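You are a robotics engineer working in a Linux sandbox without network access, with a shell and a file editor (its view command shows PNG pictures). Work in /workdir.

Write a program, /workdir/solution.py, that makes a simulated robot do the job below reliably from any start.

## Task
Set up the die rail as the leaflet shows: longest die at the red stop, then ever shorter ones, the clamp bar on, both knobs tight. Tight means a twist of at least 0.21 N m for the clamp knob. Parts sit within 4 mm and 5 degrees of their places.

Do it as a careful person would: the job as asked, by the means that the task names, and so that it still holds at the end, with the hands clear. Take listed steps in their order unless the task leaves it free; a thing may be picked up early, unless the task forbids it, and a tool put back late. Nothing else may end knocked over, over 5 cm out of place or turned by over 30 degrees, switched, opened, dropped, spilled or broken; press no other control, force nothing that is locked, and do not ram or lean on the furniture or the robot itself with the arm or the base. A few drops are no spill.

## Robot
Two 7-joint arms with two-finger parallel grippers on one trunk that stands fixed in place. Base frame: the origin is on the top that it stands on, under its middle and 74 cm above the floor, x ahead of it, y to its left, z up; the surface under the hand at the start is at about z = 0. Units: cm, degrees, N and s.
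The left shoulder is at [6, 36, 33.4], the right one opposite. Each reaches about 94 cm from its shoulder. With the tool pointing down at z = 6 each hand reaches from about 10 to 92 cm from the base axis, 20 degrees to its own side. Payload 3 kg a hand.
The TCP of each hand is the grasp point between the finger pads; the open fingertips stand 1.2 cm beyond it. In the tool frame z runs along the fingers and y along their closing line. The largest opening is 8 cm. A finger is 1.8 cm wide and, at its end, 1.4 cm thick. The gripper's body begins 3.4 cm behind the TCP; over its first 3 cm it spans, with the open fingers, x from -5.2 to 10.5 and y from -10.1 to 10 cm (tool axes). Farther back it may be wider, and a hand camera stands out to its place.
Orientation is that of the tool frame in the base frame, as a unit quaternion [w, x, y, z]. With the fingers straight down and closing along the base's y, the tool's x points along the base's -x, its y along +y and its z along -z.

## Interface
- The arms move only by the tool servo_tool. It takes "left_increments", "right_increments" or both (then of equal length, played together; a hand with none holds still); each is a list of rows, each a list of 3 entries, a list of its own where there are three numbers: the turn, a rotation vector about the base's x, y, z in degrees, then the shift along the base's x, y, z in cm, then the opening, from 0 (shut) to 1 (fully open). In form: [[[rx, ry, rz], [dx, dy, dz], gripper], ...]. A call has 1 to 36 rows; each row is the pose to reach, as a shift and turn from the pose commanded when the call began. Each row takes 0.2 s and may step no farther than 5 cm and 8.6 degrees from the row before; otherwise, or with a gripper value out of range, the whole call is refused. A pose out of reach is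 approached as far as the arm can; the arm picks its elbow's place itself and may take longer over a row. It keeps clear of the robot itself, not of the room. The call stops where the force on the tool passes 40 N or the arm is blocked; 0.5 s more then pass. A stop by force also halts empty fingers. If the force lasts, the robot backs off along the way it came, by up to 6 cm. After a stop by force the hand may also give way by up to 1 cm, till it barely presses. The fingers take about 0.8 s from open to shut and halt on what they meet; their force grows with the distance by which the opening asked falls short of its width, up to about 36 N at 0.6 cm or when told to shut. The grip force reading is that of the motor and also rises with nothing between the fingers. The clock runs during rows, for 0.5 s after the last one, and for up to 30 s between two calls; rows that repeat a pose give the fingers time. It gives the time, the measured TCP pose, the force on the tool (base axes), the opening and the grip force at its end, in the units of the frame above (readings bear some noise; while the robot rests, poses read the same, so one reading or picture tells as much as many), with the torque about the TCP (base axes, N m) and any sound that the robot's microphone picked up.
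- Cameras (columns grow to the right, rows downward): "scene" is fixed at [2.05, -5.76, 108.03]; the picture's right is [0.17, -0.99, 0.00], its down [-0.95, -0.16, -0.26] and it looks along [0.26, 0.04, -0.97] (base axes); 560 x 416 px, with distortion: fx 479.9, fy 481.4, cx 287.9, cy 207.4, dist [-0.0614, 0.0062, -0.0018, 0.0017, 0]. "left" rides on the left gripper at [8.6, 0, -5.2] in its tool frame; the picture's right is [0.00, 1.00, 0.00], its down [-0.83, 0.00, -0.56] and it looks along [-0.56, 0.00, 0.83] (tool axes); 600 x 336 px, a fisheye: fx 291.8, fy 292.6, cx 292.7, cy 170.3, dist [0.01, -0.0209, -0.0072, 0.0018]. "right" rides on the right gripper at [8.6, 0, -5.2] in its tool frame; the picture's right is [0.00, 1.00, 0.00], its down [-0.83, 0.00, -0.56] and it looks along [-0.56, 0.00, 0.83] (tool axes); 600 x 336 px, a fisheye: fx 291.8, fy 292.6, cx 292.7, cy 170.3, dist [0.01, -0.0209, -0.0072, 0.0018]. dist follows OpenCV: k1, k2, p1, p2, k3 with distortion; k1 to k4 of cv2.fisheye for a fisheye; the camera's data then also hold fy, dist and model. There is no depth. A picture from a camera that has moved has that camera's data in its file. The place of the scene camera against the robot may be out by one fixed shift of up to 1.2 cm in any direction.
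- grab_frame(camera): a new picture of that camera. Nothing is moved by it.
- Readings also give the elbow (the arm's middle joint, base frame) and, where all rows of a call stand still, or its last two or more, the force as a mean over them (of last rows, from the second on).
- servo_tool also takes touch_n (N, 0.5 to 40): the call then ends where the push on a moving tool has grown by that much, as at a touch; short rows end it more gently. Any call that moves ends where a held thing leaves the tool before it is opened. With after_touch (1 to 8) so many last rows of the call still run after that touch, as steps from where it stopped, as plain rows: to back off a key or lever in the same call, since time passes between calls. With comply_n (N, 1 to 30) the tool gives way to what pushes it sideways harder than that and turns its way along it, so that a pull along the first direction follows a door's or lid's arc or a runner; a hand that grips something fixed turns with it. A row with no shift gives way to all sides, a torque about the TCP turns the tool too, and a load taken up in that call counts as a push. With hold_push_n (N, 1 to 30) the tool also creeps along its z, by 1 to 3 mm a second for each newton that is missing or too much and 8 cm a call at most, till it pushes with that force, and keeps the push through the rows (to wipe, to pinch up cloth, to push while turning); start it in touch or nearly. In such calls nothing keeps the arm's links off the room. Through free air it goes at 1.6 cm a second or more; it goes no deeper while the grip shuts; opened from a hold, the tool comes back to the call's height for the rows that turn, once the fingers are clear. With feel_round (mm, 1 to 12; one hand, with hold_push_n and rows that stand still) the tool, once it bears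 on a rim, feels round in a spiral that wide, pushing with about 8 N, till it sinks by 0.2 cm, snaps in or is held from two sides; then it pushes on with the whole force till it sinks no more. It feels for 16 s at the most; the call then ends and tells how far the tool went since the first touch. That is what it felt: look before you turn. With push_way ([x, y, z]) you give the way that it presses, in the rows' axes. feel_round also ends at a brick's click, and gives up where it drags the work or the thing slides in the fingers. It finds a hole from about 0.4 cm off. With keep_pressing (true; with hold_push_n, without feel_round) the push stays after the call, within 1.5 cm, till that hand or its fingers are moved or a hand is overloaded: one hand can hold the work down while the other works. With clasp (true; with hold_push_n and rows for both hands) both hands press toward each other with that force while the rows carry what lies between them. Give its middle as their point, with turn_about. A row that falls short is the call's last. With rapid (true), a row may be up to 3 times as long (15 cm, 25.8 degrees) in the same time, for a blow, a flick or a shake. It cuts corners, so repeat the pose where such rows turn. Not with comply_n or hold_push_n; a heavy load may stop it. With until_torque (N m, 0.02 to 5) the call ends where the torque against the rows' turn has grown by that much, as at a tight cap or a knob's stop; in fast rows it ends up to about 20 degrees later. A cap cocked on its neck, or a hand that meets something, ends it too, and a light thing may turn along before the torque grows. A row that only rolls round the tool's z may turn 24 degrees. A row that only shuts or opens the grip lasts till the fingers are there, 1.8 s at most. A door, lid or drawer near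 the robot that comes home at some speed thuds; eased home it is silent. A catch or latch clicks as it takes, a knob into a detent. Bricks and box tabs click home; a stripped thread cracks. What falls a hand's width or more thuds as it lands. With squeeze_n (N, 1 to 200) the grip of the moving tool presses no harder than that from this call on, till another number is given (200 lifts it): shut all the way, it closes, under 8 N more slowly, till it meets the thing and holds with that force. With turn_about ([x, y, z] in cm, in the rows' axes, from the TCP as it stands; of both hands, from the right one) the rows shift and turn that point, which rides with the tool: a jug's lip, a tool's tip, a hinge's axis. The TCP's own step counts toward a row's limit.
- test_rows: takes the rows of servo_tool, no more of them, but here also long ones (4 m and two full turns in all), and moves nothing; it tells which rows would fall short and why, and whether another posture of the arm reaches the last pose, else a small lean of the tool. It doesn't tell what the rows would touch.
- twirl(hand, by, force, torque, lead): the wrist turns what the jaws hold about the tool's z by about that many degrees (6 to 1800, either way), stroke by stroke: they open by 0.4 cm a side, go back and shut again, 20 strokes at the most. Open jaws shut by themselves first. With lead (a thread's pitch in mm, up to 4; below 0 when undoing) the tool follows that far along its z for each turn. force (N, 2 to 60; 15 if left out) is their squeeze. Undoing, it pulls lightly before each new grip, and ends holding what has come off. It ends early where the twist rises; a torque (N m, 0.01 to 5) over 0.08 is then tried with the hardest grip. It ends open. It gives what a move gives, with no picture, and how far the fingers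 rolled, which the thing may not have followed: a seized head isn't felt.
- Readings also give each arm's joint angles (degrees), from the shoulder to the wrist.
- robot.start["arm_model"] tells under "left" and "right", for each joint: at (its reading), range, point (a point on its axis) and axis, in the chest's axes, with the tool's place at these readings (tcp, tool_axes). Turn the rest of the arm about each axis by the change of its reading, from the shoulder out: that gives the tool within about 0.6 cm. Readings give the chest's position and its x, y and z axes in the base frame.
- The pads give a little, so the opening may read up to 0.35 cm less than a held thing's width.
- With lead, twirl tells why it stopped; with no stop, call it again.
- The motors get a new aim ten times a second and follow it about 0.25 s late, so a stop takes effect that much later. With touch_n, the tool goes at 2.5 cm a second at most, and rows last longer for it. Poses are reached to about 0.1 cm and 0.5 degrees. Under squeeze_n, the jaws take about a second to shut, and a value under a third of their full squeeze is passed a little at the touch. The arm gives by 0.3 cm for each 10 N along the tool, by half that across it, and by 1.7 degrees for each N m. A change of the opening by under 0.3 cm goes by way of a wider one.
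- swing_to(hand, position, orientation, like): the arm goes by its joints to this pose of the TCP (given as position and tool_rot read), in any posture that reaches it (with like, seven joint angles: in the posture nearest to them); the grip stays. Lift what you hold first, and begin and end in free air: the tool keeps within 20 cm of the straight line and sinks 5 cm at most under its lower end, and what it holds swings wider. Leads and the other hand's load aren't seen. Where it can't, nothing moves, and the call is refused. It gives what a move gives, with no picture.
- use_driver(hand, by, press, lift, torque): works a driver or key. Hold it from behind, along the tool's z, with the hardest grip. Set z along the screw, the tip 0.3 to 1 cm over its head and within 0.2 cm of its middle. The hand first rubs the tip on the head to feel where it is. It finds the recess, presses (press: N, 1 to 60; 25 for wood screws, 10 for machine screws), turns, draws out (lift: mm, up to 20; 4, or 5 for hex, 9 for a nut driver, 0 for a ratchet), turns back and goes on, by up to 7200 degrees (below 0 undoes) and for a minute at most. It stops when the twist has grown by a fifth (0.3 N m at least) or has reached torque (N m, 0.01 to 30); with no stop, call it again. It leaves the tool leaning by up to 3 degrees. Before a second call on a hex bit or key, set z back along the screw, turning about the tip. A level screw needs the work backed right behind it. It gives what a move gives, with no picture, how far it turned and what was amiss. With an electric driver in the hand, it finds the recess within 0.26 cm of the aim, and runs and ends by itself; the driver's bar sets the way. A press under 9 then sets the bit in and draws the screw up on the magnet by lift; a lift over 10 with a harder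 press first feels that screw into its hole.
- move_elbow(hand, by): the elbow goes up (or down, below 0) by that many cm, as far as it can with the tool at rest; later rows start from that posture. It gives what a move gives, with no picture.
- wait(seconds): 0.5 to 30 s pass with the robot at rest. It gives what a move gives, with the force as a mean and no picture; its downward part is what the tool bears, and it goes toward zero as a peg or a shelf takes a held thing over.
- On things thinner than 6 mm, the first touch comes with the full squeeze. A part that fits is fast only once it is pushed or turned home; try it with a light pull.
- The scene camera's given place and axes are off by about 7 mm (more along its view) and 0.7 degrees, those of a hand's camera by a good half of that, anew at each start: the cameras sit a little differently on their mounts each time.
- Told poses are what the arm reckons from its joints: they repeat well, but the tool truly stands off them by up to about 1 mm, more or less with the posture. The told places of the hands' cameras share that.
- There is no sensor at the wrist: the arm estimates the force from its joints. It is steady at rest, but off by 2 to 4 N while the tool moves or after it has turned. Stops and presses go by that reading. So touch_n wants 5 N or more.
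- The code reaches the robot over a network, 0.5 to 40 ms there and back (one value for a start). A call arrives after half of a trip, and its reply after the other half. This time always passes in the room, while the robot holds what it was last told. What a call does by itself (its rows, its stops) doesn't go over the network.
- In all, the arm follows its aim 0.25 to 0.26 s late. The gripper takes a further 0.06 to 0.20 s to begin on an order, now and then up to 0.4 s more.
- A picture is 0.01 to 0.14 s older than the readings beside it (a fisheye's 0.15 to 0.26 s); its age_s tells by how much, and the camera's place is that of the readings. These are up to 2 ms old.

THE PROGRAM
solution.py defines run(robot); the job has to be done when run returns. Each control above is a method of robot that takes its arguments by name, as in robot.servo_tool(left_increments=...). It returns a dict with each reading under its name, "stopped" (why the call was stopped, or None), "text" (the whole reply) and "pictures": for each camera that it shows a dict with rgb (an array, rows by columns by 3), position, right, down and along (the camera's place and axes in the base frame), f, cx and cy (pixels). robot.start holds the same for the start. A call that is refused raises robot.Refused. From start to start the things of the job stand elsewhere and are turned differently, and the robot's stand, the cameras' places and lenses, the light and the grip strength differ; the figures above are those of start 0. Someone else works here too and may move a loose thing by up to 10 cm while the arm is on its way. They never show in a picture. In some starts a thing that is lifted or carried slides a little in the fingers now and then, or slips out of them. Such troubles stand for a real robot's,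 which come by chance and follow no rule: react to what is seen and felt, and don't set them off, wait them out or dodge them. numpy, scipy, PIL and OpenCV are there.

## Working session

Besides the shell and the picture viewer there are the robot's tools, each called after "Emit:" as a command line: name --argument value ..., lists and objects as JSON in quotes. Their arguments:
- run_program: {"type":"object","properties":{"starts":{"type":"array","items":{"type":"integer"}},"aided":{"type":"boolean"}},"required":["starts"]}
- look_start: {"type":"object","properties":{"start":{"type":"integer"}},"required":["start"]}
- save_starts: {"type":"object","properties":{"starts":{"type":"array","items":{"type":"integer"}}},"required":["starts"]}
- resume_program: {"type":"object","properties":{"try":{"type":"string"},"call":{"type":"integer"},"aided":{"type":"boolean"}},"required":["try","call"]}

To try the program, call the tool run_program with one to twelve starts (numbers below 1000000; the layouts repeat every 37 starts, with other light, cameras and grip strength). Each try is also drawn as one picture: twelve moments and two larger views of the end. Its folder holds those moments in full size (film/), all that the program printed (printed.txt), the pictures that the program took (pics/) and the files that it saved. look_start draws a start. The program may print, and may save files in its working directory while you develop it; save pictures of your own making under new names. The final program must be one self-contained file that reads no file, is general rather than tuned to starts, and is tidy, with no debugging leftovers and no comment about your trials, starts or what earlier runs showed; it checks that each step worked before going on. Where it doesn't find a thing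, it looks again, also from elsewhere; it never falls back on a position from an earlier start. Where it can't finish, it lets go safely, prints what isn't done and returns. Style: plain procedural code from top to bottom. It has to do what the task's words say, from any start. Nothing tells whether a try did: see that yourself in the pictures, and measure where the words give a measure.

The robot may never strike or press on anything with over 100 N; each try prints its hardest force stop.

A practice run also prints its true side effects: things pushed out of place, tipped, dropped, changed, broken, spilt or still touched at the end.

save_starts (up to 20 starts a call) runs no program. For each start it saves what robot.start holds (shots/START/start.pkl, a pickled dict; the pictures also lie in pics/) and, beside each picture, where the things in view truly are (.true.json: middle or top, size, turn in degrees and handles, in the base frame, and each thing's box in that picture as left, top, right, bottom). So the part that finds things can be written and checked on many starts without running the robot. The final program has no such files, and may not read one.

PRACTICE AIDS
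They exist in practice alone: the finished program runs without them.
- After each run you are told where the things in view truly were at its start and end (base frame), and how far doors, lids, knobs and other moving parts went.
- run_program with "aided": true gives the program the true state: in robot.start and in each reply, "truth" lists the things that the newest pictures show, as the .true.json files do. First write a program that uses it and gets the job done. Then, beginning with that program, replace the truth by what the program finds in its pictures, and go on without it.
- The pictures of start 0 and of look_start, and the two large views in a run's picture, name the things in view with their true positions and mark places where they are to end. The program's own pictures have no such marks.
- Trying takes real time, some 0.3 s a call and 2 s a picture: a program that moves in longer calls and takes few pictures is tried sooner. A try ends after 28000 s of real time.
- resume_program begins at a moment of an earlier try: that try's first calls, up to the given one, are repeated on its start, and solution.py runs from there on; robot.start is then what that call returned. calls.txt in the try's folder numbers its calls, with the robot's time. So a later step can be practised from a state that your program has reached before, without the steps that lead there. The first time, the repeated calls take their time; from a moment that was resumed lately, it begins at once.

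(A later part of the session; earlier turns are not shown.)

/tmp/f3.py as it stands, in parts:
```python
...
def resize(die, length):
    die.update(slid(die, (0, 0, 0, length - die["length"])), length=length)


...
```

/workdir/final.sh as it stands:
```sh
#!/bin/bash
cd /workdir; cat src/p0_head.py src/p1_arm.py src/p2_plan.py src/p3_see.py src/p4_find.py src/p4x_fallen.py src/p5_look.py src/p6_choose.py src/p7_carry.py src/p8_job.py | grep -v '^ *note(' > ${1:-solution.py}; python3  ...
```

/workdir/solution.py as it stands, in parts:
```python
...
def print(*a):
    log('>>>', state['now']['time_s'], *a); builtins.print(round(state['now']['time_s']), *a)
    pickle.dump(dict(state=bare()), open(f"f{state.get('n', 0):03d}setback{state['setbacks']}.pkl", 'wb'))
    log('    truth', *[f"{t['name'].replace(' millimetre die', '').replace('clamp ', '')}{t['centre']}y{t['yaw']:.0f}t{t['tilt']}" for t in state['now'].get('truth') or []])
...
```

Emit:
run_program --starts '[588207,440507,310580]' --aided true

```text
start 588207: the program ran to its end; ended at 1096 s after 512 calls; force stops 3, the hardest at 40 N; side effects: none; picture: runs/034_start588207/film.png
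truly, at the start (base frame, cm): seventy millimetre die middle [17.7, 23.7, 2.6], turned 12.0 degrees; fifty millimetre die middle [42.7, -16.0, 2.6], turned 71.0 degrees; forty millimetre die middle [26.4, 32.6, 2.6], turned 157.0 degrees; thirty millimetre die middle [47.2, -41.1, 2.6], turned -80.0 degrees; twenty five millimetre die middle [26.6, -14.5, 2.6], turned 80.0 degrees; twenty millimetre die middle [26.9, 54.9, 2.6], turned 76.0 degrees; fifteen millimetre die middle [25.0, -29.1, 2.6], turned -57.0 degrees; clamp bar middle [25.4, 7.5, 0.5], turned -90.0 degrees; clamp knob middle [41.3, 7.1, 1.2], turned 133.0 degrees; clamp knob middle [45.8, -4.1, 1.2], turned -75.0 degrees; die leaflet middle [64.2, 4.7, 13.3], turned -88.0 degrees; die holder middle [35.0, 33.5, 1.1], turned -90.0 degrees
truly, at the end (base frame, cm): seventy millimetre die middle [34.0, 9.1, 4.4], turned -90.0 degrees; fifty millimetre die middle [34.0, 3.1, 4.4], turned 90.0 degrees; forty millimetre die middle [34.0, -1.4, 4.4], turned -90.0 degrees; thirty millimetre die middle [34.0, -4.9, 4.4], turned -90.0 degrees; twenty five millimetre die middle [34.0, -7.6, 4.4], turned 90.0 degrees; twenty millimetre die middle [34.0, -9.9, 4.4], turned -90.0 degrees; fifteen millimetre die middle [34.0, -11.7, 4.4], turned -90.0 degrees; clamp bar middle [31.6, 0.0, 4.3], turned 90.0 degrees; clamp knob middle [31.6, 16.5, 6.0], turned 176.0 degrees; clamp knob middle [31.6, -16.5, 6.0], turned 126.0 degrees
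602 Trying again: the fingers missed the knob.
1096 The die rail is set up.

start 440507: the program ran to its end; ended at 1204 s after 591 calls; force stops 0; side effects: none; picture: runs/034_start440507/film.png
truly, at the start (base frame, cm): seventy millimetre die middle [43.5, 35.6, 3.6], turned -80.0 degrees; fifty millimetre die middle [32.7, -30.1, 2.6], turned 164.0 degrees; forty millimetre die middle [37.3, 11.0, 2.6], turned -103.0 degrees; thirty millimetre die middle [21.5, -27.2, 1.3], turned 144.0 degrees; twenty five millimetre die middle [22.7, -19.8, 2.6], turned -25.0 degrees; twenty millimetre die middle [42.9, 51.8, 1.3], turned -57.0 degrees; fifteen millimetre die middle [41.5, -27.4, 3.6], turned -96.0 degrees; clamp bar middle [16.6, -3.5, 0.5], turned -96.0 degrees; clamp knob middle [44.8, 11.9, 1.2], turned -162.0 degrees; clamp knob middle [38.6, 0.9, 1.2], turned -57.0 degrees; die holder middle [41.9, -23.7, 1.1], turned -96.0 degrees; die holder middle [43.7, 34.6, 1.1], turned -80.0 degrees; die leaflet middle [60.2, 9.8, 13.3], turned -89.0 degrees
truly, at the end (base frame, cm): seventy millimetre die middle [29.0, 9.1, 4.4], turned -90.0 degrees; fifty millimetre die middle [29.0, 3.1, 4.4], turned 90.0 degrees; forty millimetre die middle [29.0, -1.4, 4.4], turned -90.0 degrees; thirty millimetre die middle [29.0, -4.9, 4.4], turned 90.0 degrees; twenty five millimetre die middle [29.0, -7.6, 4.4], turned 90.0 degrees; twenty millimetre die middle [29.0, -9.9, 4.4], turned 90.0 degrees; fifteen millimetre die middle [29.0, -11.6, 4.4], turned -90.0 degrees; clamp bar middle [26.5, 0.0, 4.3], turned -90.0 degrees; clamp knob middle [26.6, 16.5, 6.0], turned 99.0 degrees; clamp knob middle [26.6, -16.5, 6.0], turned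 -177.0 degrees
730 Trying again: the fingers missed the knob.
1204 The die rail is set up.

start 310580: the program ran to its end; ended at 1279 s after 608 calls; force stops 0; side effects: none; picture: runs/034_start310580/film.png
truly, at the start (base frame, cm): seventy millimetre die middle [32.3, 39.0, 3.6], turned -82.0 degrees; fifty millimetre die middle [42.9, -25.8, 1.3], turned -30.0 degrees; forty millimetre die middle [39.3, 20.4, 2.6], turned 56.0 degrees; thirty millimetre die middle [40.9, -36.8, 2.6], turned -4.0 degrees; twenty five millimetre die middle [28.5, -22.8, 2.6], turned -166.0 degrees; twenty millimetre die middle [44.8, 42.7, 2.6], turned -55.0 degrees; fifteen millimetre die middle [24.7, -35.0, 2.6], turned 44.0 degrees; clamp bar middle [23.2, -4.7, 0.5], turned -91.0 degrees; clamp knob middle [46.1, 2.7, 1.2], turned -138.0 degrees; clamp knob middle [41.7, -15.9, 1.2], turned -124.0 degrees; die leaflet middle [64.4, -4.8, 13.3], turned -82.0 degrees; die holder middle [32.5, 38.0, 1.1], turned -82.0 degrees; die holder middle [35.0, -33.5, 1.1], turned -90.0 degrees
truly, at the end (base frame, cm): seventy millimetre die middle [34.0, 9.1, 4.4], turned -90.0 degrees; fifty millimetre die middle [34.0, 3.1, 4.4], turned 90.0 degrees; forty millimetre die middle [34.0, -1.4, 4.4], turned -90.0 degrees; thirty millimetre die middle [34.0, -4.9, 4.4], turned 90.0 degrees; twenty five millimetre die middle [34.0, -7.6, 4.4], turned -90.0 degrees; twenty millimetre die middle [34.0, -9.9, 4.4], turned -90.0 degrees; fifteen millimetre die middle [34.0, -11.7, 4.4], turned -90.0 degrees; clamp bar middle [31.6, 0.1, 4.3], turned -90.0 degrees; clamp knob middle [31.6, 16.5, 6.0], turned 6.0 degrees; clamp knob middle [31.6,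 -16.5, 6.0], turned 111.0 degrees
246 Trying again: the 50 mm die has slipped.
707 Trying again: the fingers missed the knob.
1278 The die rail is set up.
```

```bash
cd /workdir && ./final.sh >/dev/null; grep -n -m1 -B12 -A12 'stops so far' runs/034_start588207/log.txt | sed -E 's/ J\[[^]]*\]//g' | cut -c1-300; grep -n 'passed' runs/034_start588207/log.txt | sed -E 's/ J\[[^]]*\]//g' | cut -c1-300
```

```text
329-   . servo_tool 517.0  l [34.11, 16.35, 8.3] F[2.3, -2.7, 0.9] M[0.16, 0.25, 0.03] w3.0 r [34.08, -15.95, 8.17] F[1.7, 2.5, -0.7] M[-0.15, 0.39, 0.05] w3.0 
330-   . servo_tool 518.1  l [34.1, 16.36, 8.85] F[2.9, -1.3, -0.9] M[0.02, 0.38, -0.1] w3.0 r [34.09, -15.98, 8.73] F[1.2, 2.3, -4.8] M[-0.33, 0.05, -0.14] w3.0 
331-   . servo_tool 519.8  l [31.23, 16.17, 8.88] F[2.3, -3.3, -2.0] M[0.43, 0.7, 0.01] w3.0 r [31.17, -16.15, 8.76] F[3.5, 2.4, -2.4] M[-0.49, -0.02, -0.11] w3.0 
332-   . servo_tool 521.1 {'touch_n': 10} l [31.13, 16.2, 7.62] F[0.6, 4.0, -0.2] M[-0.13, -0.05, 0.09] w3.0 r [31.12, -16.1, 7.54] F[-1.1, -0.9, 0.2] M[-0.27, 0.05, 0.1] w3.0 
333-   . servo_tool 522.4  l [31.6, 16.16, 7.58] F[-0.5, 3.3, 0.9] M[-0.48, 0.25, -0.06] w3.0 r [31.58, -16.16, 7.49] F[-2.7, -1.5, -1.5] M[-0.23, -0.57, 0.07] w3.0 
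334-hold s58 bar moved [-0.03 -0.07  0.01] [ 0. -0. -0.] merit 0.79 at [31.55 -0.06  6.71] 0.1 | err [ 0.05 -0.16 -0.09] 90.0 0
335-rail s58 rail moved [-0.01 -0.18  0.  ] [0. 0. 0.] merit 0.94 at [32.86 -0.14  2.8 ] -0.0
336-MISS left [ 0.04 -0.08  0.04] [ 0.06 -0.16  0.02]
337-hold s59 bar moved [0.01 0.02 0.04] [ 0. -0.  0.] merit 0.68 at [31.56  0.08  6.84] -0.0 | err [-0.04 -0.02  0.04] 90.0 0
338-rail s59 rail moved [-0.01 -0.03  0.  ] [0. 0. 0.] merit 0.7 at [3.286e+01 2.000e-02 2.800e+00] -0.0
339-MISS right [-0.   -0.07  0.03] [ 0.01 -0.02  0.05]
340-   . servo_tool 525.9  l [31.65, 16.1, 7.3] F[1.3, 3.1, 1.4] M[-0.72, 0.2, 0.15] w3.0 r [31.59, -16.2, 7.21] F[-1.8, 0.0, -0.6] M[0.14, -0.27, 0.02] w3.0 
341:   . servo_tool 529.6 {'touch_n': 10} l [31.68, 16.04, 5.29] F[-2.8, -2.4, -1.9] M[-0.16, -0.6, 0.08] w3.0 r [31.58, -16.25, 5.03] F[-2.0, 1.1, -4.7] M[-0.33, 0.26, 0.18] w3.0 stopped in row 16 (left hand): the force on the tool passed  stops so far: 1, the hardest at 40 N
342-   . servo_tool 530.2 {'touch_n': 10} l [31.68, 16.05, 5.27] F[-0.9, -1.3, 0.0] M[0.34, -0.25, 0.11] w3.0 r [31.55, -16.24, 4.99] F[0.6, 0.3, -1.7] M[-0.14, 0.22, -0.06] w3.0 stopped in row 1 (left hand): the force on the tool passed i stops so far: 2, the hardest at 40 N
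343-   . servo_tool 531.0  l [31.67, 16.05, 5.26] F[-1.4, -0.3, 1.9] M[0.2, -0.06, 0.06] w3.0 r [31.57, -16.25, 5.04] F[1.5, -0.4, -0.8] M[0.17, 0.03, -0.14] w4.0 stopped in row 1 (left hand): the force on the tool passed i stops so far: 3, the hardest at 40 N
344-   . servo_tool 532.6  l [31.68, 16.09, 12.42] F[2.3, -0.8, -0.3] M[0.41, 0.2, 0.03] w4.0 r [31.59, -16.24, 12.22] F[2.3, -0.3, -0.1] M[0.09, 0.12, -0.1] w4.0  stops so far: 3, the hardest at 40 N
345-rail s60 rail moved [-0.01 -0.18  0.  ] [ 0.  0. -0.] merit 1.0 at [32.86 -0.14  2.8 ] -0.0
346-seated s60 bar moved [ 0.   -0.02 -0.05] [ 0.  0. -0.] merit 0.92 at [31.57 -0.16  4.25] -0.0 | err [-0.03 -0.16 -0.05] 90.0 0
347-rail s61 rail moved [-0.01  0.02  0.  ] [0. 0. 0.] merit 0.87 at [32.86  0.07  2.8 ] -0.0
348-seated s61 bar moved [ 0.   -0.01 -0.04] [ 0.  0. -0.] merit 0.91 at [31.57  0.06  4.26] -0.0 | err [-0.03  0.06 -0.04] 90.0 0
349-PLAN knob right w 3.1 open 5.7 at [ 0. -0.  2.] lean 0 0 costs 0.1 0.2 goal
350-   . swing_to 536.8  l [48.86, 27.13, 35.31] F[-1.4, 0.6, -0.3] M[0.09, -0.16, -0.19] w4.0  stops so far: 3, the hardest at 40 N
351-   . swing_to 538.5  l [42.55, 45.81, 61.62] F[-1.1, 1.5, -0.4] M[0.03, -0.13, -0.29] w4.0  stops so far: 3, the hardest at 40 N
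352-   . servo_tool 539.8  r [31.59, -16.22, 12.2] F[1.5, -0.9, 1.2] M[0.17, 0.01, -0.17] w5.7  stops so far: 3, the hardest at 40 N
353-   . swing_to 541.5  r [34.64, 0.34, 18.29] F[-0.2, -1.4, 2.2] M[0.17, -0.17, -0.22] w5.7  stops so far: 3, the hardest at 40 N
341:   . servo_tool 529.6 {'touch_n': 10} l [31.68, 16.04, 5.29] F[-2.8, -2.4, -1.9] M[-0.16, -0.6, 0.08] w3.0 r [31.58, -16.25, 5.03] F[-2.0, 1.1, -4.7] M[-0.33, 0.26, 0.18] w3.0 stopped in row 16 (left hand): the force on the tool passed  stops so far: 1, the hardest at 40 N
342:   . servo_tool 530.2 {'touch_n': 10} l [31.68, 16.05, 5.27] F[-0.9, -1.3, 0.0] M[0.34, -0.25, 0.11] w3.0 r [31.55, -16.24, 4.99] F[0.6, 0.3, -1.7] M[-0.14, 0.22, -0.06] w3.0 stopped in row 1 (left hand): the force on the tool passed i stops so far: 2, the hardest at 40 N
343:   . servo_tool 531.0  l [31.67, 16.05, 5.26] F[-1.4, -0.3, 1.9] M[0.2, -0.06, 0.06] w3.0 r [31.57, -16.25, 5.04] F[1.5, -0.4, -0.8] M[0.17, 0.03, -0.14] w4.0 stopped in row 1 (left hand): the force on the tool passed i stops so far: 3, the hardest at 40 N
```

```bash
cd /workdir && for s in 588207 440507 310580; do echo "== $s"; grep -B10 -A1 'missed the knob' runs/034_start$s/log.txt | sed -E 's/ J\[[^]]*\]//g' | cut -c1-420; done; grep -B10 -A1 'missed the knob' runs/032_start125/log.txt | sed -E 's/ J\[[^]]*\]//g' | cut -c1-420
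```

```text
== 588207
   . swing_to 583.7  r [55.81, -11.95, 39.06] F[0.9, 2.6, -0.1] M[-0.37, 0.05, 0.02] w4.21  stops so far: 3, the hardest at 40 N
   . swing_to 586.4  r [42.69, -45.74, 61.62] F[-0.8, 0.2, -0.5] M[0.02, -0.07, 0.07] w4.21  stops so far: 3, the hardest at 40 N
   . servo_tool 588.1  l [42.57, 45.78, 61.61] F[-3.6, 0.5, 1.1] M[0.22, -0.45, -0.35] w5.7  stops so far: 3, the hardest at 40 N
   . swing_to 590.6  l [58.44, 22.25, 39.12] F[0.0, -0.4, -0.9] M[0.01, 0.17, -0.06] w5.7  stops so far: 3, the hardest at 40 N
   . swing_to 592.4  l [45.75, -4.07, 13.02] F[3.6, 1.9, 1.4] M[0.01, 0.68, 0.1] w5.7  stops so far: 3, the hardest at 40 N
locate s65 knob moved [-0.04 -0.11  0.  ] [0. 0. 0.] merit 0.88 at [45.76 -4.22  1.2 ] 0.0 | err [-0.04 -0.12  0.  ] -75.0 0
   . servo_tool 595.4  l [45.86, -4.26, 8.6] F[2.2, 1.4, 0.6] M[0.0, 0.52, 0.11] w5.7  stops so far: 3, the hardest at 40 N
   . servo_tool 598.9 {'touch_n': 9} l [45.77, -4.25, 2.1] F[0.8, 0.2, 1.4] M[-0.1, -0.06, 0.17] w5.7  stops so far: 3, the hardest at 40 N
   . servo_tool 600.8  l [45.77, -4.25, 2.1] F[1.3, 0.7, 1.5] M[-0.16, 0.01, 0.16] w0.0  stops so far: 3, the hardest at 40 N
   . servo_tool 602.3  l [45.77, -4.25, 2.1] F[1.2, 0.9, 1.3] M[-0.18, -0.01, 0.14] w5.75  stops so far: 3, the hardest at 40 N
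>>> 602.3 Trying again: the fingers missed the knob.
    truth seventy[34.0, 9.1, 4.4]y-90t0 fifty[34.0, 3.1, 4.4]y90t0 forty[34.0, -1.4, 4.4]y-90t0 thirty[34.0, -4.9, 4.4]y-90t0 twenty five[34.0, -7.6, 4.4]y90t0 twenty[34.0, -9.9, 4.4]y-90t0 fifteen[34.0, -11.7, 4.4]y-90t0 bar[31.6, 0.0, 4.3]y90t0 knob[31.6, 16.5, 6.7]y-50t0 knob[43.2, -9.5, 1.2]y-75t0 die leaflet[64.2, 4.7, 13.3]y-88t0 die holder[35.0, -33.5, 1.1]y-90t0 die holder[35.0, 33.5, 1.1]y-90t0
== 440507
   . swing_to 714.6  r [54.05, -10.49, 38.7] F[-1.0, -0.1, 0.3] M[-0.21, 0.08, 0.03] w4.21 
   . swing_to 716.7  r [42.54, -45.83, 61.68] F[0.9, 1.7, -0.8] M[-0.18, 0.3, -0.04] w4.21 
   . servo_tool 718.0  l [42.58, 45.8, 61.66] F[1.3, -3.1, -0.2] M[0.27, 0.1, -0.1] w5.7 
   . swing_to 720.0  l [55.63, 24.77, 35.86] F[0.1, -1.5, -0.2] M[0.2, 0.08, -0.11] w5.7 
   . swing_to 721.9  l [38.51, 0.89, 13.06] F[0.8, -0.3, -0.3] M[0.04, 0.12, -0.03] w5.7 
locate s71 knob moved [ 0.07 -0.02  0.  ] [0. 0. 0.] merit 0.84 at [38.59  0.9   1.2 ] 0.0 | err [-0.01  0.    0.  ] -57.0 0
   . servo_tool 724.1  l [38.54, 0.91, 8.53] F[-1.1, -0.6, -0.7] M[-0.01, -0.11, -0.1] w5.7 
   . servo_tool 727.4 {'touch_n': 9} l [38.61, 0.87, 2.03] F[-1.0, 1.3, 0.0] M[-0.17, 0.0, 0.07] w5.7 
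   . servo_tool 728.9  l [38.61, 0.87, 2.03] F[-0.7, 1.3, 0.3] M[-0.16, 0.03, 0.05] w0.0 
   . servo_tool 730.4  l [38.61, 0.87, 2.03] F[-0.8, 1.4, 0.3] M[-0.15, 0.03, 0.05] w5.75 
>>> 730.4 Trying again: the fingers missed the knob.
    truth seventy[29.0, 9.1, 4.4]y-90t0 fifty[29.0, 3.1, 4.4]y90t0 forty[29.0, -1.4, 4.4]y-90t0 thirty[29.0, -4.9, 4.4]y90t0 twenty five[29.0, -7.6, 4.4]y90t0 twenty[29.0, -9.9, 4.4]y90t0 fifteen[29.0, -11.6, 4.4]y-90t0 bar[26.5, 0.0, 4.3]y-90t0 knob[26.6, 16.5, 6.7]y-128t0 knob[41.9, -5.3, 1.2]y-58t0 die leaflet[60.2, 9.8, 13.3]y-89t0 die holder[41.9, -23.7, 1.1]y-96t0 die holder[43.7, 34.6, 1.1]y-80t0
== 310580
   . swing_to 691.7  l [49.04, 27.93, 35.4] F[3.1, -1.6, -0.1] M[0.38, 0.45, 0.03] w3.99 
   . swing_to 693.2  l [42.49, 45.84, 61.62] F[5.7, -1.9, 0.5] M[0.55, 0.82, 0.01] w3.99 
   . servo_tool 694.6  r [31.56, -16.28, 12.21] F[-0.4, 1.2, -2.4] M[-0.16, -0.08, -0.02] w5.7 
   . swing_to 696.5  r [36.32, -0.8, 19.95] F[-0.2, -1.0, -0.1] M[0.21, 0.21, 0.06] w5.7 
   . swing_to 698.5  r [46.06, 2.68, 13.03] F[-0.3, -0.8, 0.7] M[0.18, 0.04, 0.15] w5.7 
locate s79 knob moved [-0.12  0.07  0.  ] [0. 0. 0.] merit 0.87 at [45.96  2.7   1.2 ] 0.0 | err [-0.14  0.    0.  ] -138.0 0
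   . servo_tool 700.8  r [45.94, 2.69, 8.55] F[-1.1, -0.5, -1.1] M[0.12, 0.02, 0.12] w5.7 
   . servo_tool 704.4 {'touch_n': 9} r [45.98, 2.67, 2.03] F[0.0, -0.6, 1.3] M[0.12, -0.07, 0.02] w5.7 
   . servo_tool 705.9  r [46.0, 2.66, 2.03] F[0.4, -0.8, 1.2] M[0.16, 0.0, 0.03] w0.0 
   . servo_tool 707.4  r [46.0, 2.66, 2.02] F[0.2, -0.9, 1.3] M[0.16, 0.01, 0.02] w5.73 
>>> 707.4 Trying again: the fingers missed the knob.
    truth seventy[34.0, 9.1, 4.4]y-90t0 fifty[34.0, 3.1, 4.4]y90t0 forty[34.0, -1.4, 4.4]y-90t0 thirty[34.0, -4.9, 4.4]y90t0 twenty five[34.0, -7.6, 4.4]y-90t0 twenty[34.0, -9.9, 4.4]y-90t0 fifteen[34.0, -11.7, 4.4]y-90t0 bar[31.6, 0.1, 4.3]y-90t0 knob[45.7, 8.5, 1.2]y-143t0 knob[41.7, -15.9, 1.2]y-124t0 die leaflet[64.4, -4.8, 13.3]y-82t0 die holder[32.5, 38.0, 1.1]y-82t0 die holder[35.0, -33.5, 1.1]y-90t0
PLAN knob right w 3.1 open 5.7 at [ 0. -0.  2.] lean 0 0 costs 0.4 0.9 goal
   . swing_to 788.1  l [44.75, 19.88, 36.74] F[0.2, -0.7, -1.8] M[0.1, 0.04, -0.23] w4.0 
   . swing_to 790.0  l [42.57, 45.8, 61.64] F[0.0, -0.8, -2.6] M[0.21, -0.09, -0.22] w4.0 
   . servo_tool 791.1  r [31.48, -6.35, 12.21] F[0.5, 1.3, 0.7] M[-0.17, 0.01, -0.05] w5.68 
   . swing_to 793.8  r [41.33, 11.56, 13.02] F[-0.1, -0.7, -0.1] M[0.22, -0.1, 0.08] w5.68 
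locate s83 knob moved [0.02 0.05 0.  ] [0. 0. 0.] merit 0.85 at [41.31 11.58  1.2 ] 0.0 | err [-0.09 -0.12  0.  ] -106.0 0
   . servo_tool 796.1  r [41.3, 11.57, 8.57] F[-0.8, 0.7, 0.6] M[0.09, -0.04, -0.02] w5.68 
   . servo_tool 799.6 {'touch_n': 9} r [41.29, 11.59, 2.06] F[0.9, -0.8, -0.3] M[-0.02, 0.21, 0.09] w5.68 
   . servo_tool 801.2  r [41.29, 11.6, 2.05] F[1.1, -1.0, -0.5] M[-0.05, 0.25, 0.09] w0.0 
   . servo_tool 802.7  r [41.29, 11.6, 2.05] F[0.9, -0.8, -0.8] M[-0.05, 0.22, 0.16] w5.74 
>>> 802.7 Trying again: the fingers missed the knob.
    truth seventy[34.0, 19.1, 4.4]y90t0 fifty[34.0, 13.1, 4.4]y-90t0 forty[34.0, 8.6, 4.4]y-90t0 thirty[34.0, 5.1, 4.4]y90t0 twenty five[34.0, 2.4, 4.4]y-90t0 twenty[34.0, 0.1, 4.4]y-90t0 fifteen[34.0, -1.7, 4.4]y90t0 bar[31.6, 10.1, 4.3]y90t180 knob[44.9, 7.7, 1.2]y-106t0 knob[47.7, 1.2, 1.2]y-17t0 die leaflet[66.3, 9.8, 13.3]y-86t0 die holder[35.0, -23.5, 1.1]y-90t0 die holder[34.7, 48.0, 1.1]y-94t0
```

```bash
cd /workdir && grep -n -E ' (52[0-9]|53[0-3])\.[0-9] s' runs/034_start588207/calls.txt; sed -n 318,344p runs/034_start588207/log.txt | cut -c1-330; ls runs/034_start588207/ | grep -E '^(s|f)0(5[6-9]|6[01])'; for s in 37 71; do grep -n -m1 -B3 -A3 'stops so far' runs/025_start$s/log.txt | cut -c1-330; done
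```

```text
346:346 521.1 s servo_tool
347:347 522.4 s servo_tool
348:348 523.4 s wait
349:349 523.4 s grab_frame
350:350 524.6 s wait
351:351 524.6 s grab_frame
352:352 525.9 s servo_tool
353:353 529.6 s servo_tool
354:354 530.2 s servo_tool
355:355 531.0 s servo_tool
356:356 532.6 s servo_tool
357:357 533.6 s wait
358:358 533.6 s grab_frame
   . servo_tool 499.9  l [42.58, 45.88, 61.64] F[-1.6, 0.6, 1.3] M[0.0, -0.28, -0.43] w5.97 J[-14, -28, -1, 105, 0, 100, -15] r [33.98, 0.03, 12.27] F[-0.4, 0.6, 0.2] M[0.07, 0.18, 0.01] w5.97 J[34, 8, 18, 146, -5, 27, -34] 
   . swing_to 501.4  r [53.8, -21.14, 36.42] F[0.8, 0.8, -2.1] M[0.05, 0.31, -0.22] w5.97 J[10, -10, 8, 126, -2, 63, -25] 
   . swing_to 503.1  r [42.55, -45.8, 61.67] F[2.5, 0.9, -5.9] M[-0.12, 0.21, -0.25] w5.97 J[-14, -28, -1, 105, 0, 100, -15] 
   . swing_to 504.7  l [49.12, 27.82, 36.78] F[-1.6, 2.0, 0.4] M[-0.24, -0.12, -0.14] w5.97 J[-3, -19, 16, 132, -5, 70, -28] 
   . swing_to 506.2  l [33.98, 16.23, 14.31] F[2.3, 2.3, -0.2] M[-0.22, 0.25, -0.05] w5.97 J[7, -10, 34, 160, -10, 38, -42] 
   . swing_to 508.0  r [46.23, -17.82, 39.08] F[0.8, -0.1, -1.5] M[0.11, 0.36, -0.01] w5.97 J[-19, -28, 35, 134, 24, 69, -52] 
   . swing_to 509.9  r [33.9, -16.25, 14.19] F[-0.2, 0.5, 0.1] M[0.0, 0.29, 0.0] w5.97 J[-26, -28, 72, 163, 49, 37, -89] 
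locate s56 bar moved [0.13 0.11 0.  ] [0.  0.  0.1] merit 0.92 at [34.11  0.15  7.5 ] 0.1 | err [ 0.01 -0.15  0.  ] 90.0 0
locate s57 bar moved [0.   0.15 0.  ] [ 0.   0.  -0.1] merit 0.94 at [34.11  0.3   7.5 ] -0.1 | err [ 0.01 -0.    0.  ] 90.0 0
   . servo_tool 513.4  l [34.06, 16.39, 10.81] F[-1.1, 2.1, -0.2] M[-0.21, -0.18, -0.01] w5.97 J[3, -2, 35, 160, -20, 33, -34] r [34.11, -15.99, 10.71] F[-2.0, -1.5, 0.5] M[0.21, 0.0, -0.02] w5.97 J[-40, -19, 86, 163, 47, 26, -87] 
   . servo_tool 515.5 {'touch_n': 10} l [34.11, 16.35, 8.3] F[2.9, -2.8, 0.6] M[0.32, 0.41, 0.07] w5.97 J[2, 4, 33, 159, -29, 30, -27] r [34.09, -15.95, 8.18] F[1.6, 2.4, -0.3] M[-0.15, 0.34, 0.13] w5.97 J[-60, -16, 108, 162, 49, 20, -88] 
   . servo_tool 517.0  l [34.11, 16.35, 8.3] F[2.3, -2.7, 0.9] M[0.16, 0.25, 0.03] w3.0 J[2, 4, 33, 159, -30, 30, -27] r [34.08, -15.95, 8.17] F[1.7, 2.5, -0.7] M[-0.15, 0.39, 0.05] w3.0 J[-60, -16, 108, 162, 49, 20, -88] 
   . servo_tool 518.1  l [34.1, 16.36, 8.85] F[2.9, -1.3, -0.9] M[0.02, 0.38, -0.1] w3.0 J[2, 3, 34, 159, -27, 31, -29] r [34.09, -15.98, 8.73] F[1.2, 2.3, -4.8] M[-0.33, 0.05, -0.14] w3.0 J[-55, -15, 102, 162, 46, 21, -87] 
   . servo_tool 519.8  l [31.23, 16.17, 8.88] F[2.3, -3.3, -2.0] M[0.43, 0.7, 0.01] w3.0 J[4, 0, 36, 163, -24, 29, -28] r [31.17, -16.15, 8.76] F[3.5, 2.4, -2.4] M[-0.49, -0.02, -0.11] w3.0 J[-41, -14, 92, 167, 48, 18, -85] 
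   . servo_tool 521.1 {'touch_n': 10} l [31.13, 16.2, 7.62] F[0.6, 4.0, -0.2] M[-0.13, -0.05, 0.09] w3.0 J[4, 3, 35, 162, -30, 28, -23] r [31.12, -16.1, 7.54] F[-1.1, -0.9, 0.2] M[-0.27, 0.05, 0.1] w3.0 J[-55, -12, 107, 166, 49, 15, -86] 
   . servo_tool 522.4  l [31.6, 16.16, 7.58] F[-0.5, 3.3, 0.9] M[-0.48, 0.25, -0.06] w3.0 J[4, 4, 34, 161, -31, 28, -23] r [31.58, -16.16, 7.49] F[-2.7, -1.5, -1.5] M[-0.23, -0.57, 0.07] w3.0 J[-58, -12, 109, 166, 50, 15, -87] 
hold s58 bar moved [-0.03 -0.07  0.01] [ 0. -0. -0.] merit 0.79 at [31.55 -0.06  6.71] 0.1 | err [ 0.05 -0.16 -0.09] 90.0 0
rail s58 rail moved [-0.01 -0.18  0.  ] [0. 0. 0.] merit 0.94 at [32.86 -0.14  2.8 ] -0.0
MISS left [ 0.04 -0.08  0.04] [ 0.06 -0.16  0.02]
hold s59 bar moved [0.01 0.02 0.04] [ 0. -0.  0.] merit 0.68 at [31.56  0.08  6.84] -0.0 | err [-0.04 -0.02  0.04] 90.0 0
rail s59 rail moved [-0.01 -0.03  0.  ] [0. 0. 0.] merit 0.7 at [3.286e+01 2.000e-02 2.800e+00] -0.0
MISS right [-0.   -0.07  0.03] [ 0.01 -0.02  0.05]
   . servo_tool 525.9  l [31.65, 16.1, 7.3] F[1.3, 3.1, 1.4] M[-0.72, 0.2, 0.15] w3.0 J[4, 5, 34, 161, -31, 28, -23] r [31.59, -16.2, 7.21] F[-1.8, 0.0, -0.6] M[0.14, -0.27, 0.02] w3.0 J[-60, -13, 112, 165, 51, 16, -88] 
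   . servo_tool 529.6 {'touch_n': 10} l [31.68, 16.04, 5.29] F[-2.8, -2.4, -1.9] M[-0.16, -0.6, 0.08] w3.0 J[5, 10, 30, 159, -41, 26, -16] r [31.58, -16.25, 5.03] F[-2.0, 1.1, -4.7] M[-0.33, 0.26, 0.18] w3.0 J[-75, -18, 128, 162, 65, 16, -99] stopped in row 16 (left hand): the force on the tool passed  stops so far: 1, the harde
   . servo_tool 530.2 {'touch_n': 10} l [31.68, 16.05, 5.27] F[-0.9, -1.3, 0.0] M[0.34, -0.25, 0.11] w3.0 J[5, 10, 30, 159, -41, 26, -16] r [31.55, -16.24, 4.99] F[0.6, 0.3, -1.7] M[-0.14, 0.22, -0.06] w3.0 J[-75, -18, 129, 162, 65, 16, -99] stopped in row 1 (left hand): the force on the tool passed i stops so far: 2, the hardes
   . servo_tool 531.0  l [31.67, 16.05, 5.26] F[-1.4, -0.3, 1.9] M[0.2, -0.06, 0.06] w3.0 J[5, 10, 30, 159, -41, 26, -16] r [31.57, -16.25, 5.04] F[1.5, -0.4, -0.8] M[0.17, 0.03, -0.14] w4.0 J[-75, -18, 129, 162, 65, 16, -99] stopped in row 1 (left hand): the force on the tool passed i stops so far: 3, the hardest at 40 N
   . servo_tool 532.6  l [31.68, 16.09, 12.42] F[2.3, -0.8, -0.3] M[0.41, 0.2, 0.03] w4.0 J[7, -9, 36, 163, -9, 35, -40] r [31.59, -16.24, 12.22] F[2.3, -0.3, -0.1] M[0.09, 0.12, -0.1] w4.0 J[-21, -23, 71, 167, 48, 30, -85]  stops so far: 3, the hardest at 40 N
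f056locate.pkl
f057locate.pkl
f058hold.pkl
f059hold.pkl
f060seated.pkl
f061seated.pkl
s056.pkl
s057.pkl
s058.pkl
s059.pkl
s060.pkl
s061.pkl
563-MISS right [ 0.04 -0.21 -0.  ] [-0.04 -0.03 -0.  ]
564-   . servo_tool 876.4  l [31.62, 16.25, 7.31] F[-0.3, -12.8, -2.0] M[-0.13, 0.19, 0.02] w3.0 J[15, 4, 22, 162, -30, 27, -24] r [31.51, -16.11, 7.28] F[-0.8, 13.2, -0.5] M[0.02, -0.61, -0.19] w3.0 J[-54, -19, 108, 164, 62, 21, -95] 
565-   . servo_tool 878.0 {'touch_n': 10} l [31.62, 16.25, 6.84] F[-0.5, -2.1, -1.2] M[0.11, -0.34, 0.02] w3.0 J[15, 5, 22, 161, -32, 27, -22] r [31.54, -16.13, 6.78] F[0.5, -1.0, 0.0] M[0.06, 0.23, 0.3] w3.0 J[-57, -20, 111, 163, 63, 21, -96] stopped in row 5 (right hand): TOUCH
566:   . servo_tool 881.3 {'touch_n': 10} l [31.53, 16.19, 5.06] F[-0.4, 0.4, 1.1] M[-0.22, 0.31, 0.11] w3.0 J[16, 10, 20, 160, -38, 25, -17] r [31.52, -16.21, 5.0] F[-1.6, 0.1, 1.4] M[0.2, -0.25, -0.11] w3.0 J[-66, -23, 121, 161, 72, 21, -103] stopped in row 15 (left hand): the force on the tool passed  stops so far: 1, the har
567-   . servo_tool 882.4 {'touch_n': 10} l [31.54, 16.19, 5.06] F[-0.2, -0.1, 0.9] M[-0.05, 0.45, -0.12] w3.0 J[16, 10, 20, 160, -38, 25, -17] r [31.52, -16.21, 5.0] F[-0.6, -0.2, 0.2] M[0.07, -0.31, 0.08] w3.0 J[-66, -23, 121, 161, 72, 21, -103] stopped in row 3 (right hand): TOUCH stops so far: 1, the hardest at 40 N
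568-   . servo_tool 884.0  l [31.54, 16.19, 5.05] F[-0.8, 0.7, -0.2] M[-0.07, 0.02, -0.11] w3.98 J[16, 10, 20, 160, -38, 25, -17] r [31.52, -16.21, 4.99] F[0.4, 0.0, -0.1] M[0.06, 0.09, 0.01] w3.98 J[-66, -23, 121, 161, 72, 21, -103]  stops so far: 1, the hardest at 40 N
569-   . servo_tool 885.3  l [31.49, 16.21, 12.39] F[-0.1, 0.5, -1.0] M[-0.06, -0.08, -0.17] w3.98 J[17, -8, 25, 163, -13, 35, -37] r [31.52, -16.18, 12.21] F[0.1, 1.6, -1.8] M[-0.42, 0.01, -0.09] w3.98 J[-25, -28, 77, 166, 55, 34, -90]  stops so far: 1, the hardest at 40 N
411-locate s70 bar moved [0.05 0.07 0.  ] [ 0.   0.  -0.2] merit 0.94 at [14.07 -6.65  0.5 ] 171.8 | err [-0.03 -0.05  0.  ] 82.0 0
412-   . servo_tool 656.0  l [14.11, -6.73, 8.64] F[-0.6, 0.8, 0.5] M[-0.1, 0.19, 0.04] w0.0 J[3, 36, 68, 144, -62, 38, -66] 
413-   . servo_tool 659.3 {'touch_n': 9} l [14.02, -6.73, 2.23] F[-0.5, -1.5, 3.4] M[0.07, -0.06, 0.11] w0.0 J[14, 43, 54, 140, -74, 34, -59] 
414:   . servo_tool 663.1 {'hold_push_n': 7} l [15.65, -10.14, 2.27] F[-0.9, 0.0, 0.5] M[0.22, -0.1, 0.11] w0.0 J[16, 46, 53, 134, -71, 38, -62] stopped in row 17 (left hand): the force on the tool passed  stops so far: 1, the hardest at 40 N
415-   . servo_tool 664.6  l [15.59, -10.08, 12.13] F[1.1, -0.4, -0.7] M[0.07, 0.04, -0.12] w0.0 J[2, 36, 72, 139, -54, 43, -72]  stops so far: 1, the hardest at 40 N
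416-PLAN bar left w 3.0 open 5.6 at [0.  0.1 1.5] lean 10 10 costs 3.5 1.1 goal
417-   . servo_tool 666.9  l [15.59, -10.08, 12.13] F[0.8, -0.5, -0.7] M[0.1, 0.0, -0.11] w5.55 J[2, 36, 72, 139, -54, 43, -72]  stops so far: 1, the hardest at 40 N
```

```bash
cd /workdir && cat > dev/probe_stop.py <<'E'
import numpy as np
from PIL import Image
def run(robot):
    r = robot.start
    print(r['left_position'], r['right_position'], r['left_tool_rot'], r['right_tool_rot'])
    def down(dz, n, **k):
        rows = [[[0,0,0],[0,0,-dz*(i+1)/n],0] for i in range(n)]
        rows += rows[-1:]
        r = robot.servo_tool(left_increments=rows, right_increments=rows, **k)
        print(r['left_position'], r['left_force'], r['left_moment'], r['left_finger_force'], '|', r['right_position'], r['right_force'], r['right_finger_force'], r['stopped'])
        return r
    down(1.6, 11, touch_n=10)
    for i in range(9):
        r = down(0.1, 1)
        if r['stopped']:
            print(r['text']); break
    for c in ('left', 'right', 'scene'):
        Image.fromarray(robot.grab_frame(camera=c)['pictures'][c]['rgb']).save(f'probe_{c}.png')
E
cp dev/probe_stop.py solution.py
```

```text
(no output)
```

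Emit:
resume_program --try "034_start588207" --call 352 --aided true

```text
start 588207: the program ran to its end; ended at 534 s after 9 calls; force stops 1, the hardest at 40 N; side effects: ds bar is still touched; picture: runs/035_start588207/film.png
truly, at the start (base frame, cm): seventy millimetre die middle [17.7, 23.7, 2.6], turned 12.0 degrees; fifty millimetre die middle [42.7, -16.0, 2.6], turned 71.0 degrees; forty millimetre die middle [26.4, 32.6, 2.6], turned 157.0 degrees; thirty millimetre die middle [47.2, -41.1, 2.6], turned -80.0 degrees; twenty five millimetre die middle [26.6, -14.5, 2.6], turned 80.0 degrees; twenty millimetre die middle [26.9, 54.9, 2.6], turned 76.0 degrees; fifteen millimetre die middle [25.0, -29.1, 2.6], turned -57.0 degrees; clamp bar middle [25.4, 7.5, 0.5], turned -90.0 degrees; clamp knob middle [41.3, 7.1, 1.2], turned 133.0 degrees; clamp knob middle [45.8, -4.1, 1.2], turned -75.0 degrees; die leaflet middle [64.2, 4.7, 13.3], turned -88.0 degrees; die holder middle [35.0, 33.5, 1.1], turned -90.0 degrees
truly, at the end (base frame, cm): seventy millimetre die middle [34.0, 9.1, 4.4], turned -90.0 degrees; fifty millimetre die middle [34.0, 3.1, 4.4], turned 90.0 degrees; forty millimetre die middle [34.0, -1.4, 4.4], turned -90.0 degrees; thirty millimetre die middle [34.0, -4.9, 4.4], turned -90.0 degrees; twenty five millimetre die middle [34.0, -7.6, 4.4], turned 90.0 degrees; twenty millimetre die middle [34.0, -9.9, 4.4], turned -90.0 degrees; fifteen millimetre die middle [34.0, -11.7, 4.4], turned -90.0 degrees; clamp bar middle [31.6, 0.0, 4.4], turned 90.0 degrees; clamp knob middle [41.3, 7.1, 1.2], turned 133.0 degrees; clamp knob middle [45.8, -4.1, 1.2], turned -75.0 degrees; die holder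 middle [35.0, -33.5, 1.1], turned -90.0 degrees; die holder middle [35.0, 33.5, 1.1], turned -90.0 degrees; die leaflet middle [64.2, 4.7, 13.3], turned -88.0 degrees
[31.65, 16.1, 7.32] [31.57, -16.2, 7.23] [-0.092, 0.702, 0.701, 0.089] [-0.001, -0.707, 0.708, 0.002]
[31.7, 16.09, 5.75] [-0.8, -2.0, -0.6] [0.09, -0.03, 0.24] 37.4 | [31.57, -16.23, 5.61] [-0.8, 1.9, -1.4] 37.1 None
[31.71, 16.09, 5.66] [-2.2, -2.3, -1.8] [0.17, -0.39, 0.26] 36.8 | [31.6, -16.22, 5.5] [-1.0, 1.6, -2.2] 37.1 None
[31.66, 16.12, 5.56] [-2.0, -1.7, -2.9] [-0.01, -0.25, 0.15] 36.9 | [31.56, -16.19, 5.37] [-1.2, 0.0, -1.4] 37.0 None
[31.67, 16.13, 5.45] [-2.4, -2.2, -3.4] [0.22, -0.45, 0.25] 36.7 | [31.55, -16.16, 5.26] [-1.4, -0.6, -0.9] 37.0 None
[31.69, 16.08, 5.32] [-1.5, -5.0, -2.8] [0.47, -0.33, 0.38] 36.6 | [31.55, -16.22, 5.13] [-0.5, 3.0, -1.6] 36.4 None
[31.69, 16.08, 5.23] [-1.4, -3.8, -4.0] [0.31, 0.01, 0.07] 37.1 | [31.57, -16.22, 5.06] [-0.2, 0.5, -1.2] 36.9 stopped in row 2 (left hand): the force on the tool passed its limit at 40 N (the readings are from after the stop); the commanded pose is now the measured one
time_s: 533.5
left_position: [31.69, 16.08, 5.23]
left_tool_rot: [-0.09, 0.702, 0.701, 0.087]
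left_force: [-1.4, -3.8, -4.0]
left_moment: [0.31, 0.01, 0.07]
left_gripper_width: 3.0
left_finger_force: 37.1
left_joint angles: [5.0, 10.3, 30.2, 159.5, -40.9, 26.1, -15.8]
left_elbow: [18.31, 30.79, 63.2]
right_position: [31.57, -16.22, 5.06]
right_tool_rot: [-0.003, -0.707, 0.708, -0.001]
right_force: [-0.2, 0.5, -1.2]
right_moment: [0.16, 0.0, 0.09]
right_gripper_width: 3.0
right_finger_force: 36.9
right_joint angles: [-74.3, -18.2, 128.2, 161.9, 64.4, 15.7, -98.1]
right_elbow: [8.3, -20.08, 61.81]
left joints allow a turn about the tool's z of: [210.0, -140.0]
right joints allow a turn about the tool's z of: [220.0, -140.0]
chest position: [0.0, -0.01, 33.41]
chest axes: [[1.0, 0.0, 0.0], [0.0, 1.0, 0.0], [0.0, 0.0, 1.0]]
stops so far: 1, the hardest at 40 N
stopped in row 2 (left hand): the force on the tool passed its limit at 40 N (the readings are from after the stop); the commanded pose is now the measured one
```

```bash
cd /workdir && ./final.sh >/dev/null; cd runs/035_start588207 && python3 -c "
from PIL import Image
ims=[Image.open(f'probe_{c}.png') for c in ('left','right','scene')]
W=Image.new('RGB',(1200,336+832));W.paste(ims[0],(0,0));W.paste(ims[1],(600,0));W.paste(ims[2].resize((1120,832)),(0,336));W.save('/tmp/p.png')"
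```

```text
(no output)
```

View /tmp/p.png

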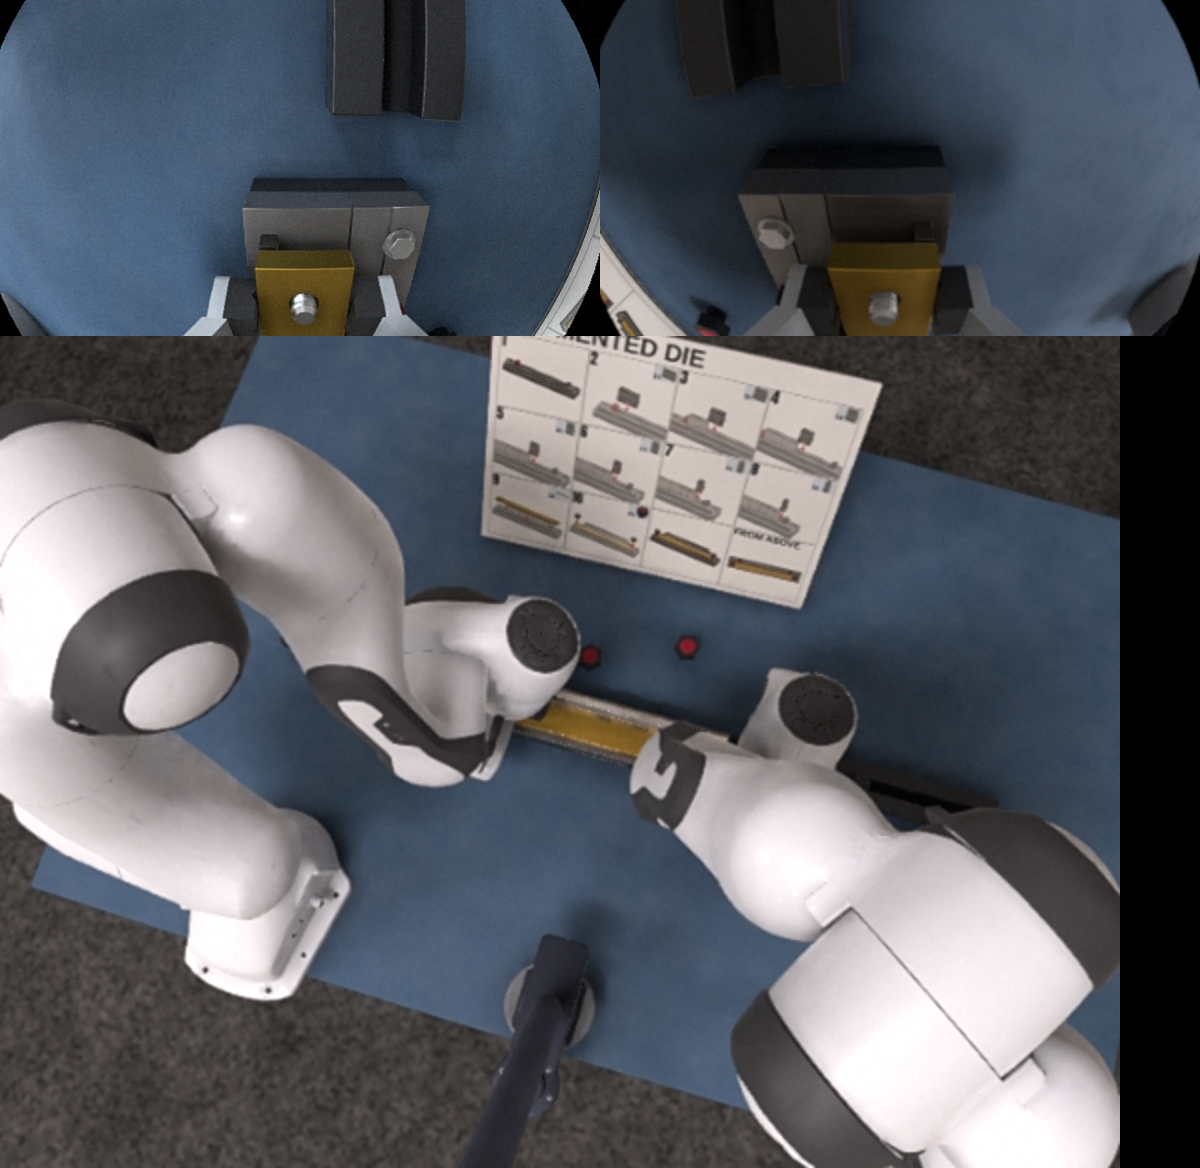

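```bash
cd /workdir && cat > solution.py <<'E'
import numpy as np
def run(robot):
    def move(dx, dz, n, **k):
        rows = [[[0,0,0],[dx*(i+1)/n,0,-dz*(i+1)/n],0] for i in range(n)]
        rows += rows[-1:]
        r = robot.servo_tool(left_increments=rows, right_increments=rows, **k)
        print(r['left_position'], r['left_force'], '|', r['right_position'], r['right_force'], (r['stopped'] or '')[:75])
        return r
    move(0, 1.6, 11, touch_n=10)
    for dx in (-0.17, 0.1, 0.1):
        print('shift', dx)
        move(dx, 0, 2)
        z0 = None
        for i in range(9):
            r = move(0, 0.1, 1)
            if r['stopped'] or r['left_force'][2] > 8: break
        move(0, r['left_position'][2] - 5.65, 3)
E
```

```text
(no output)
```

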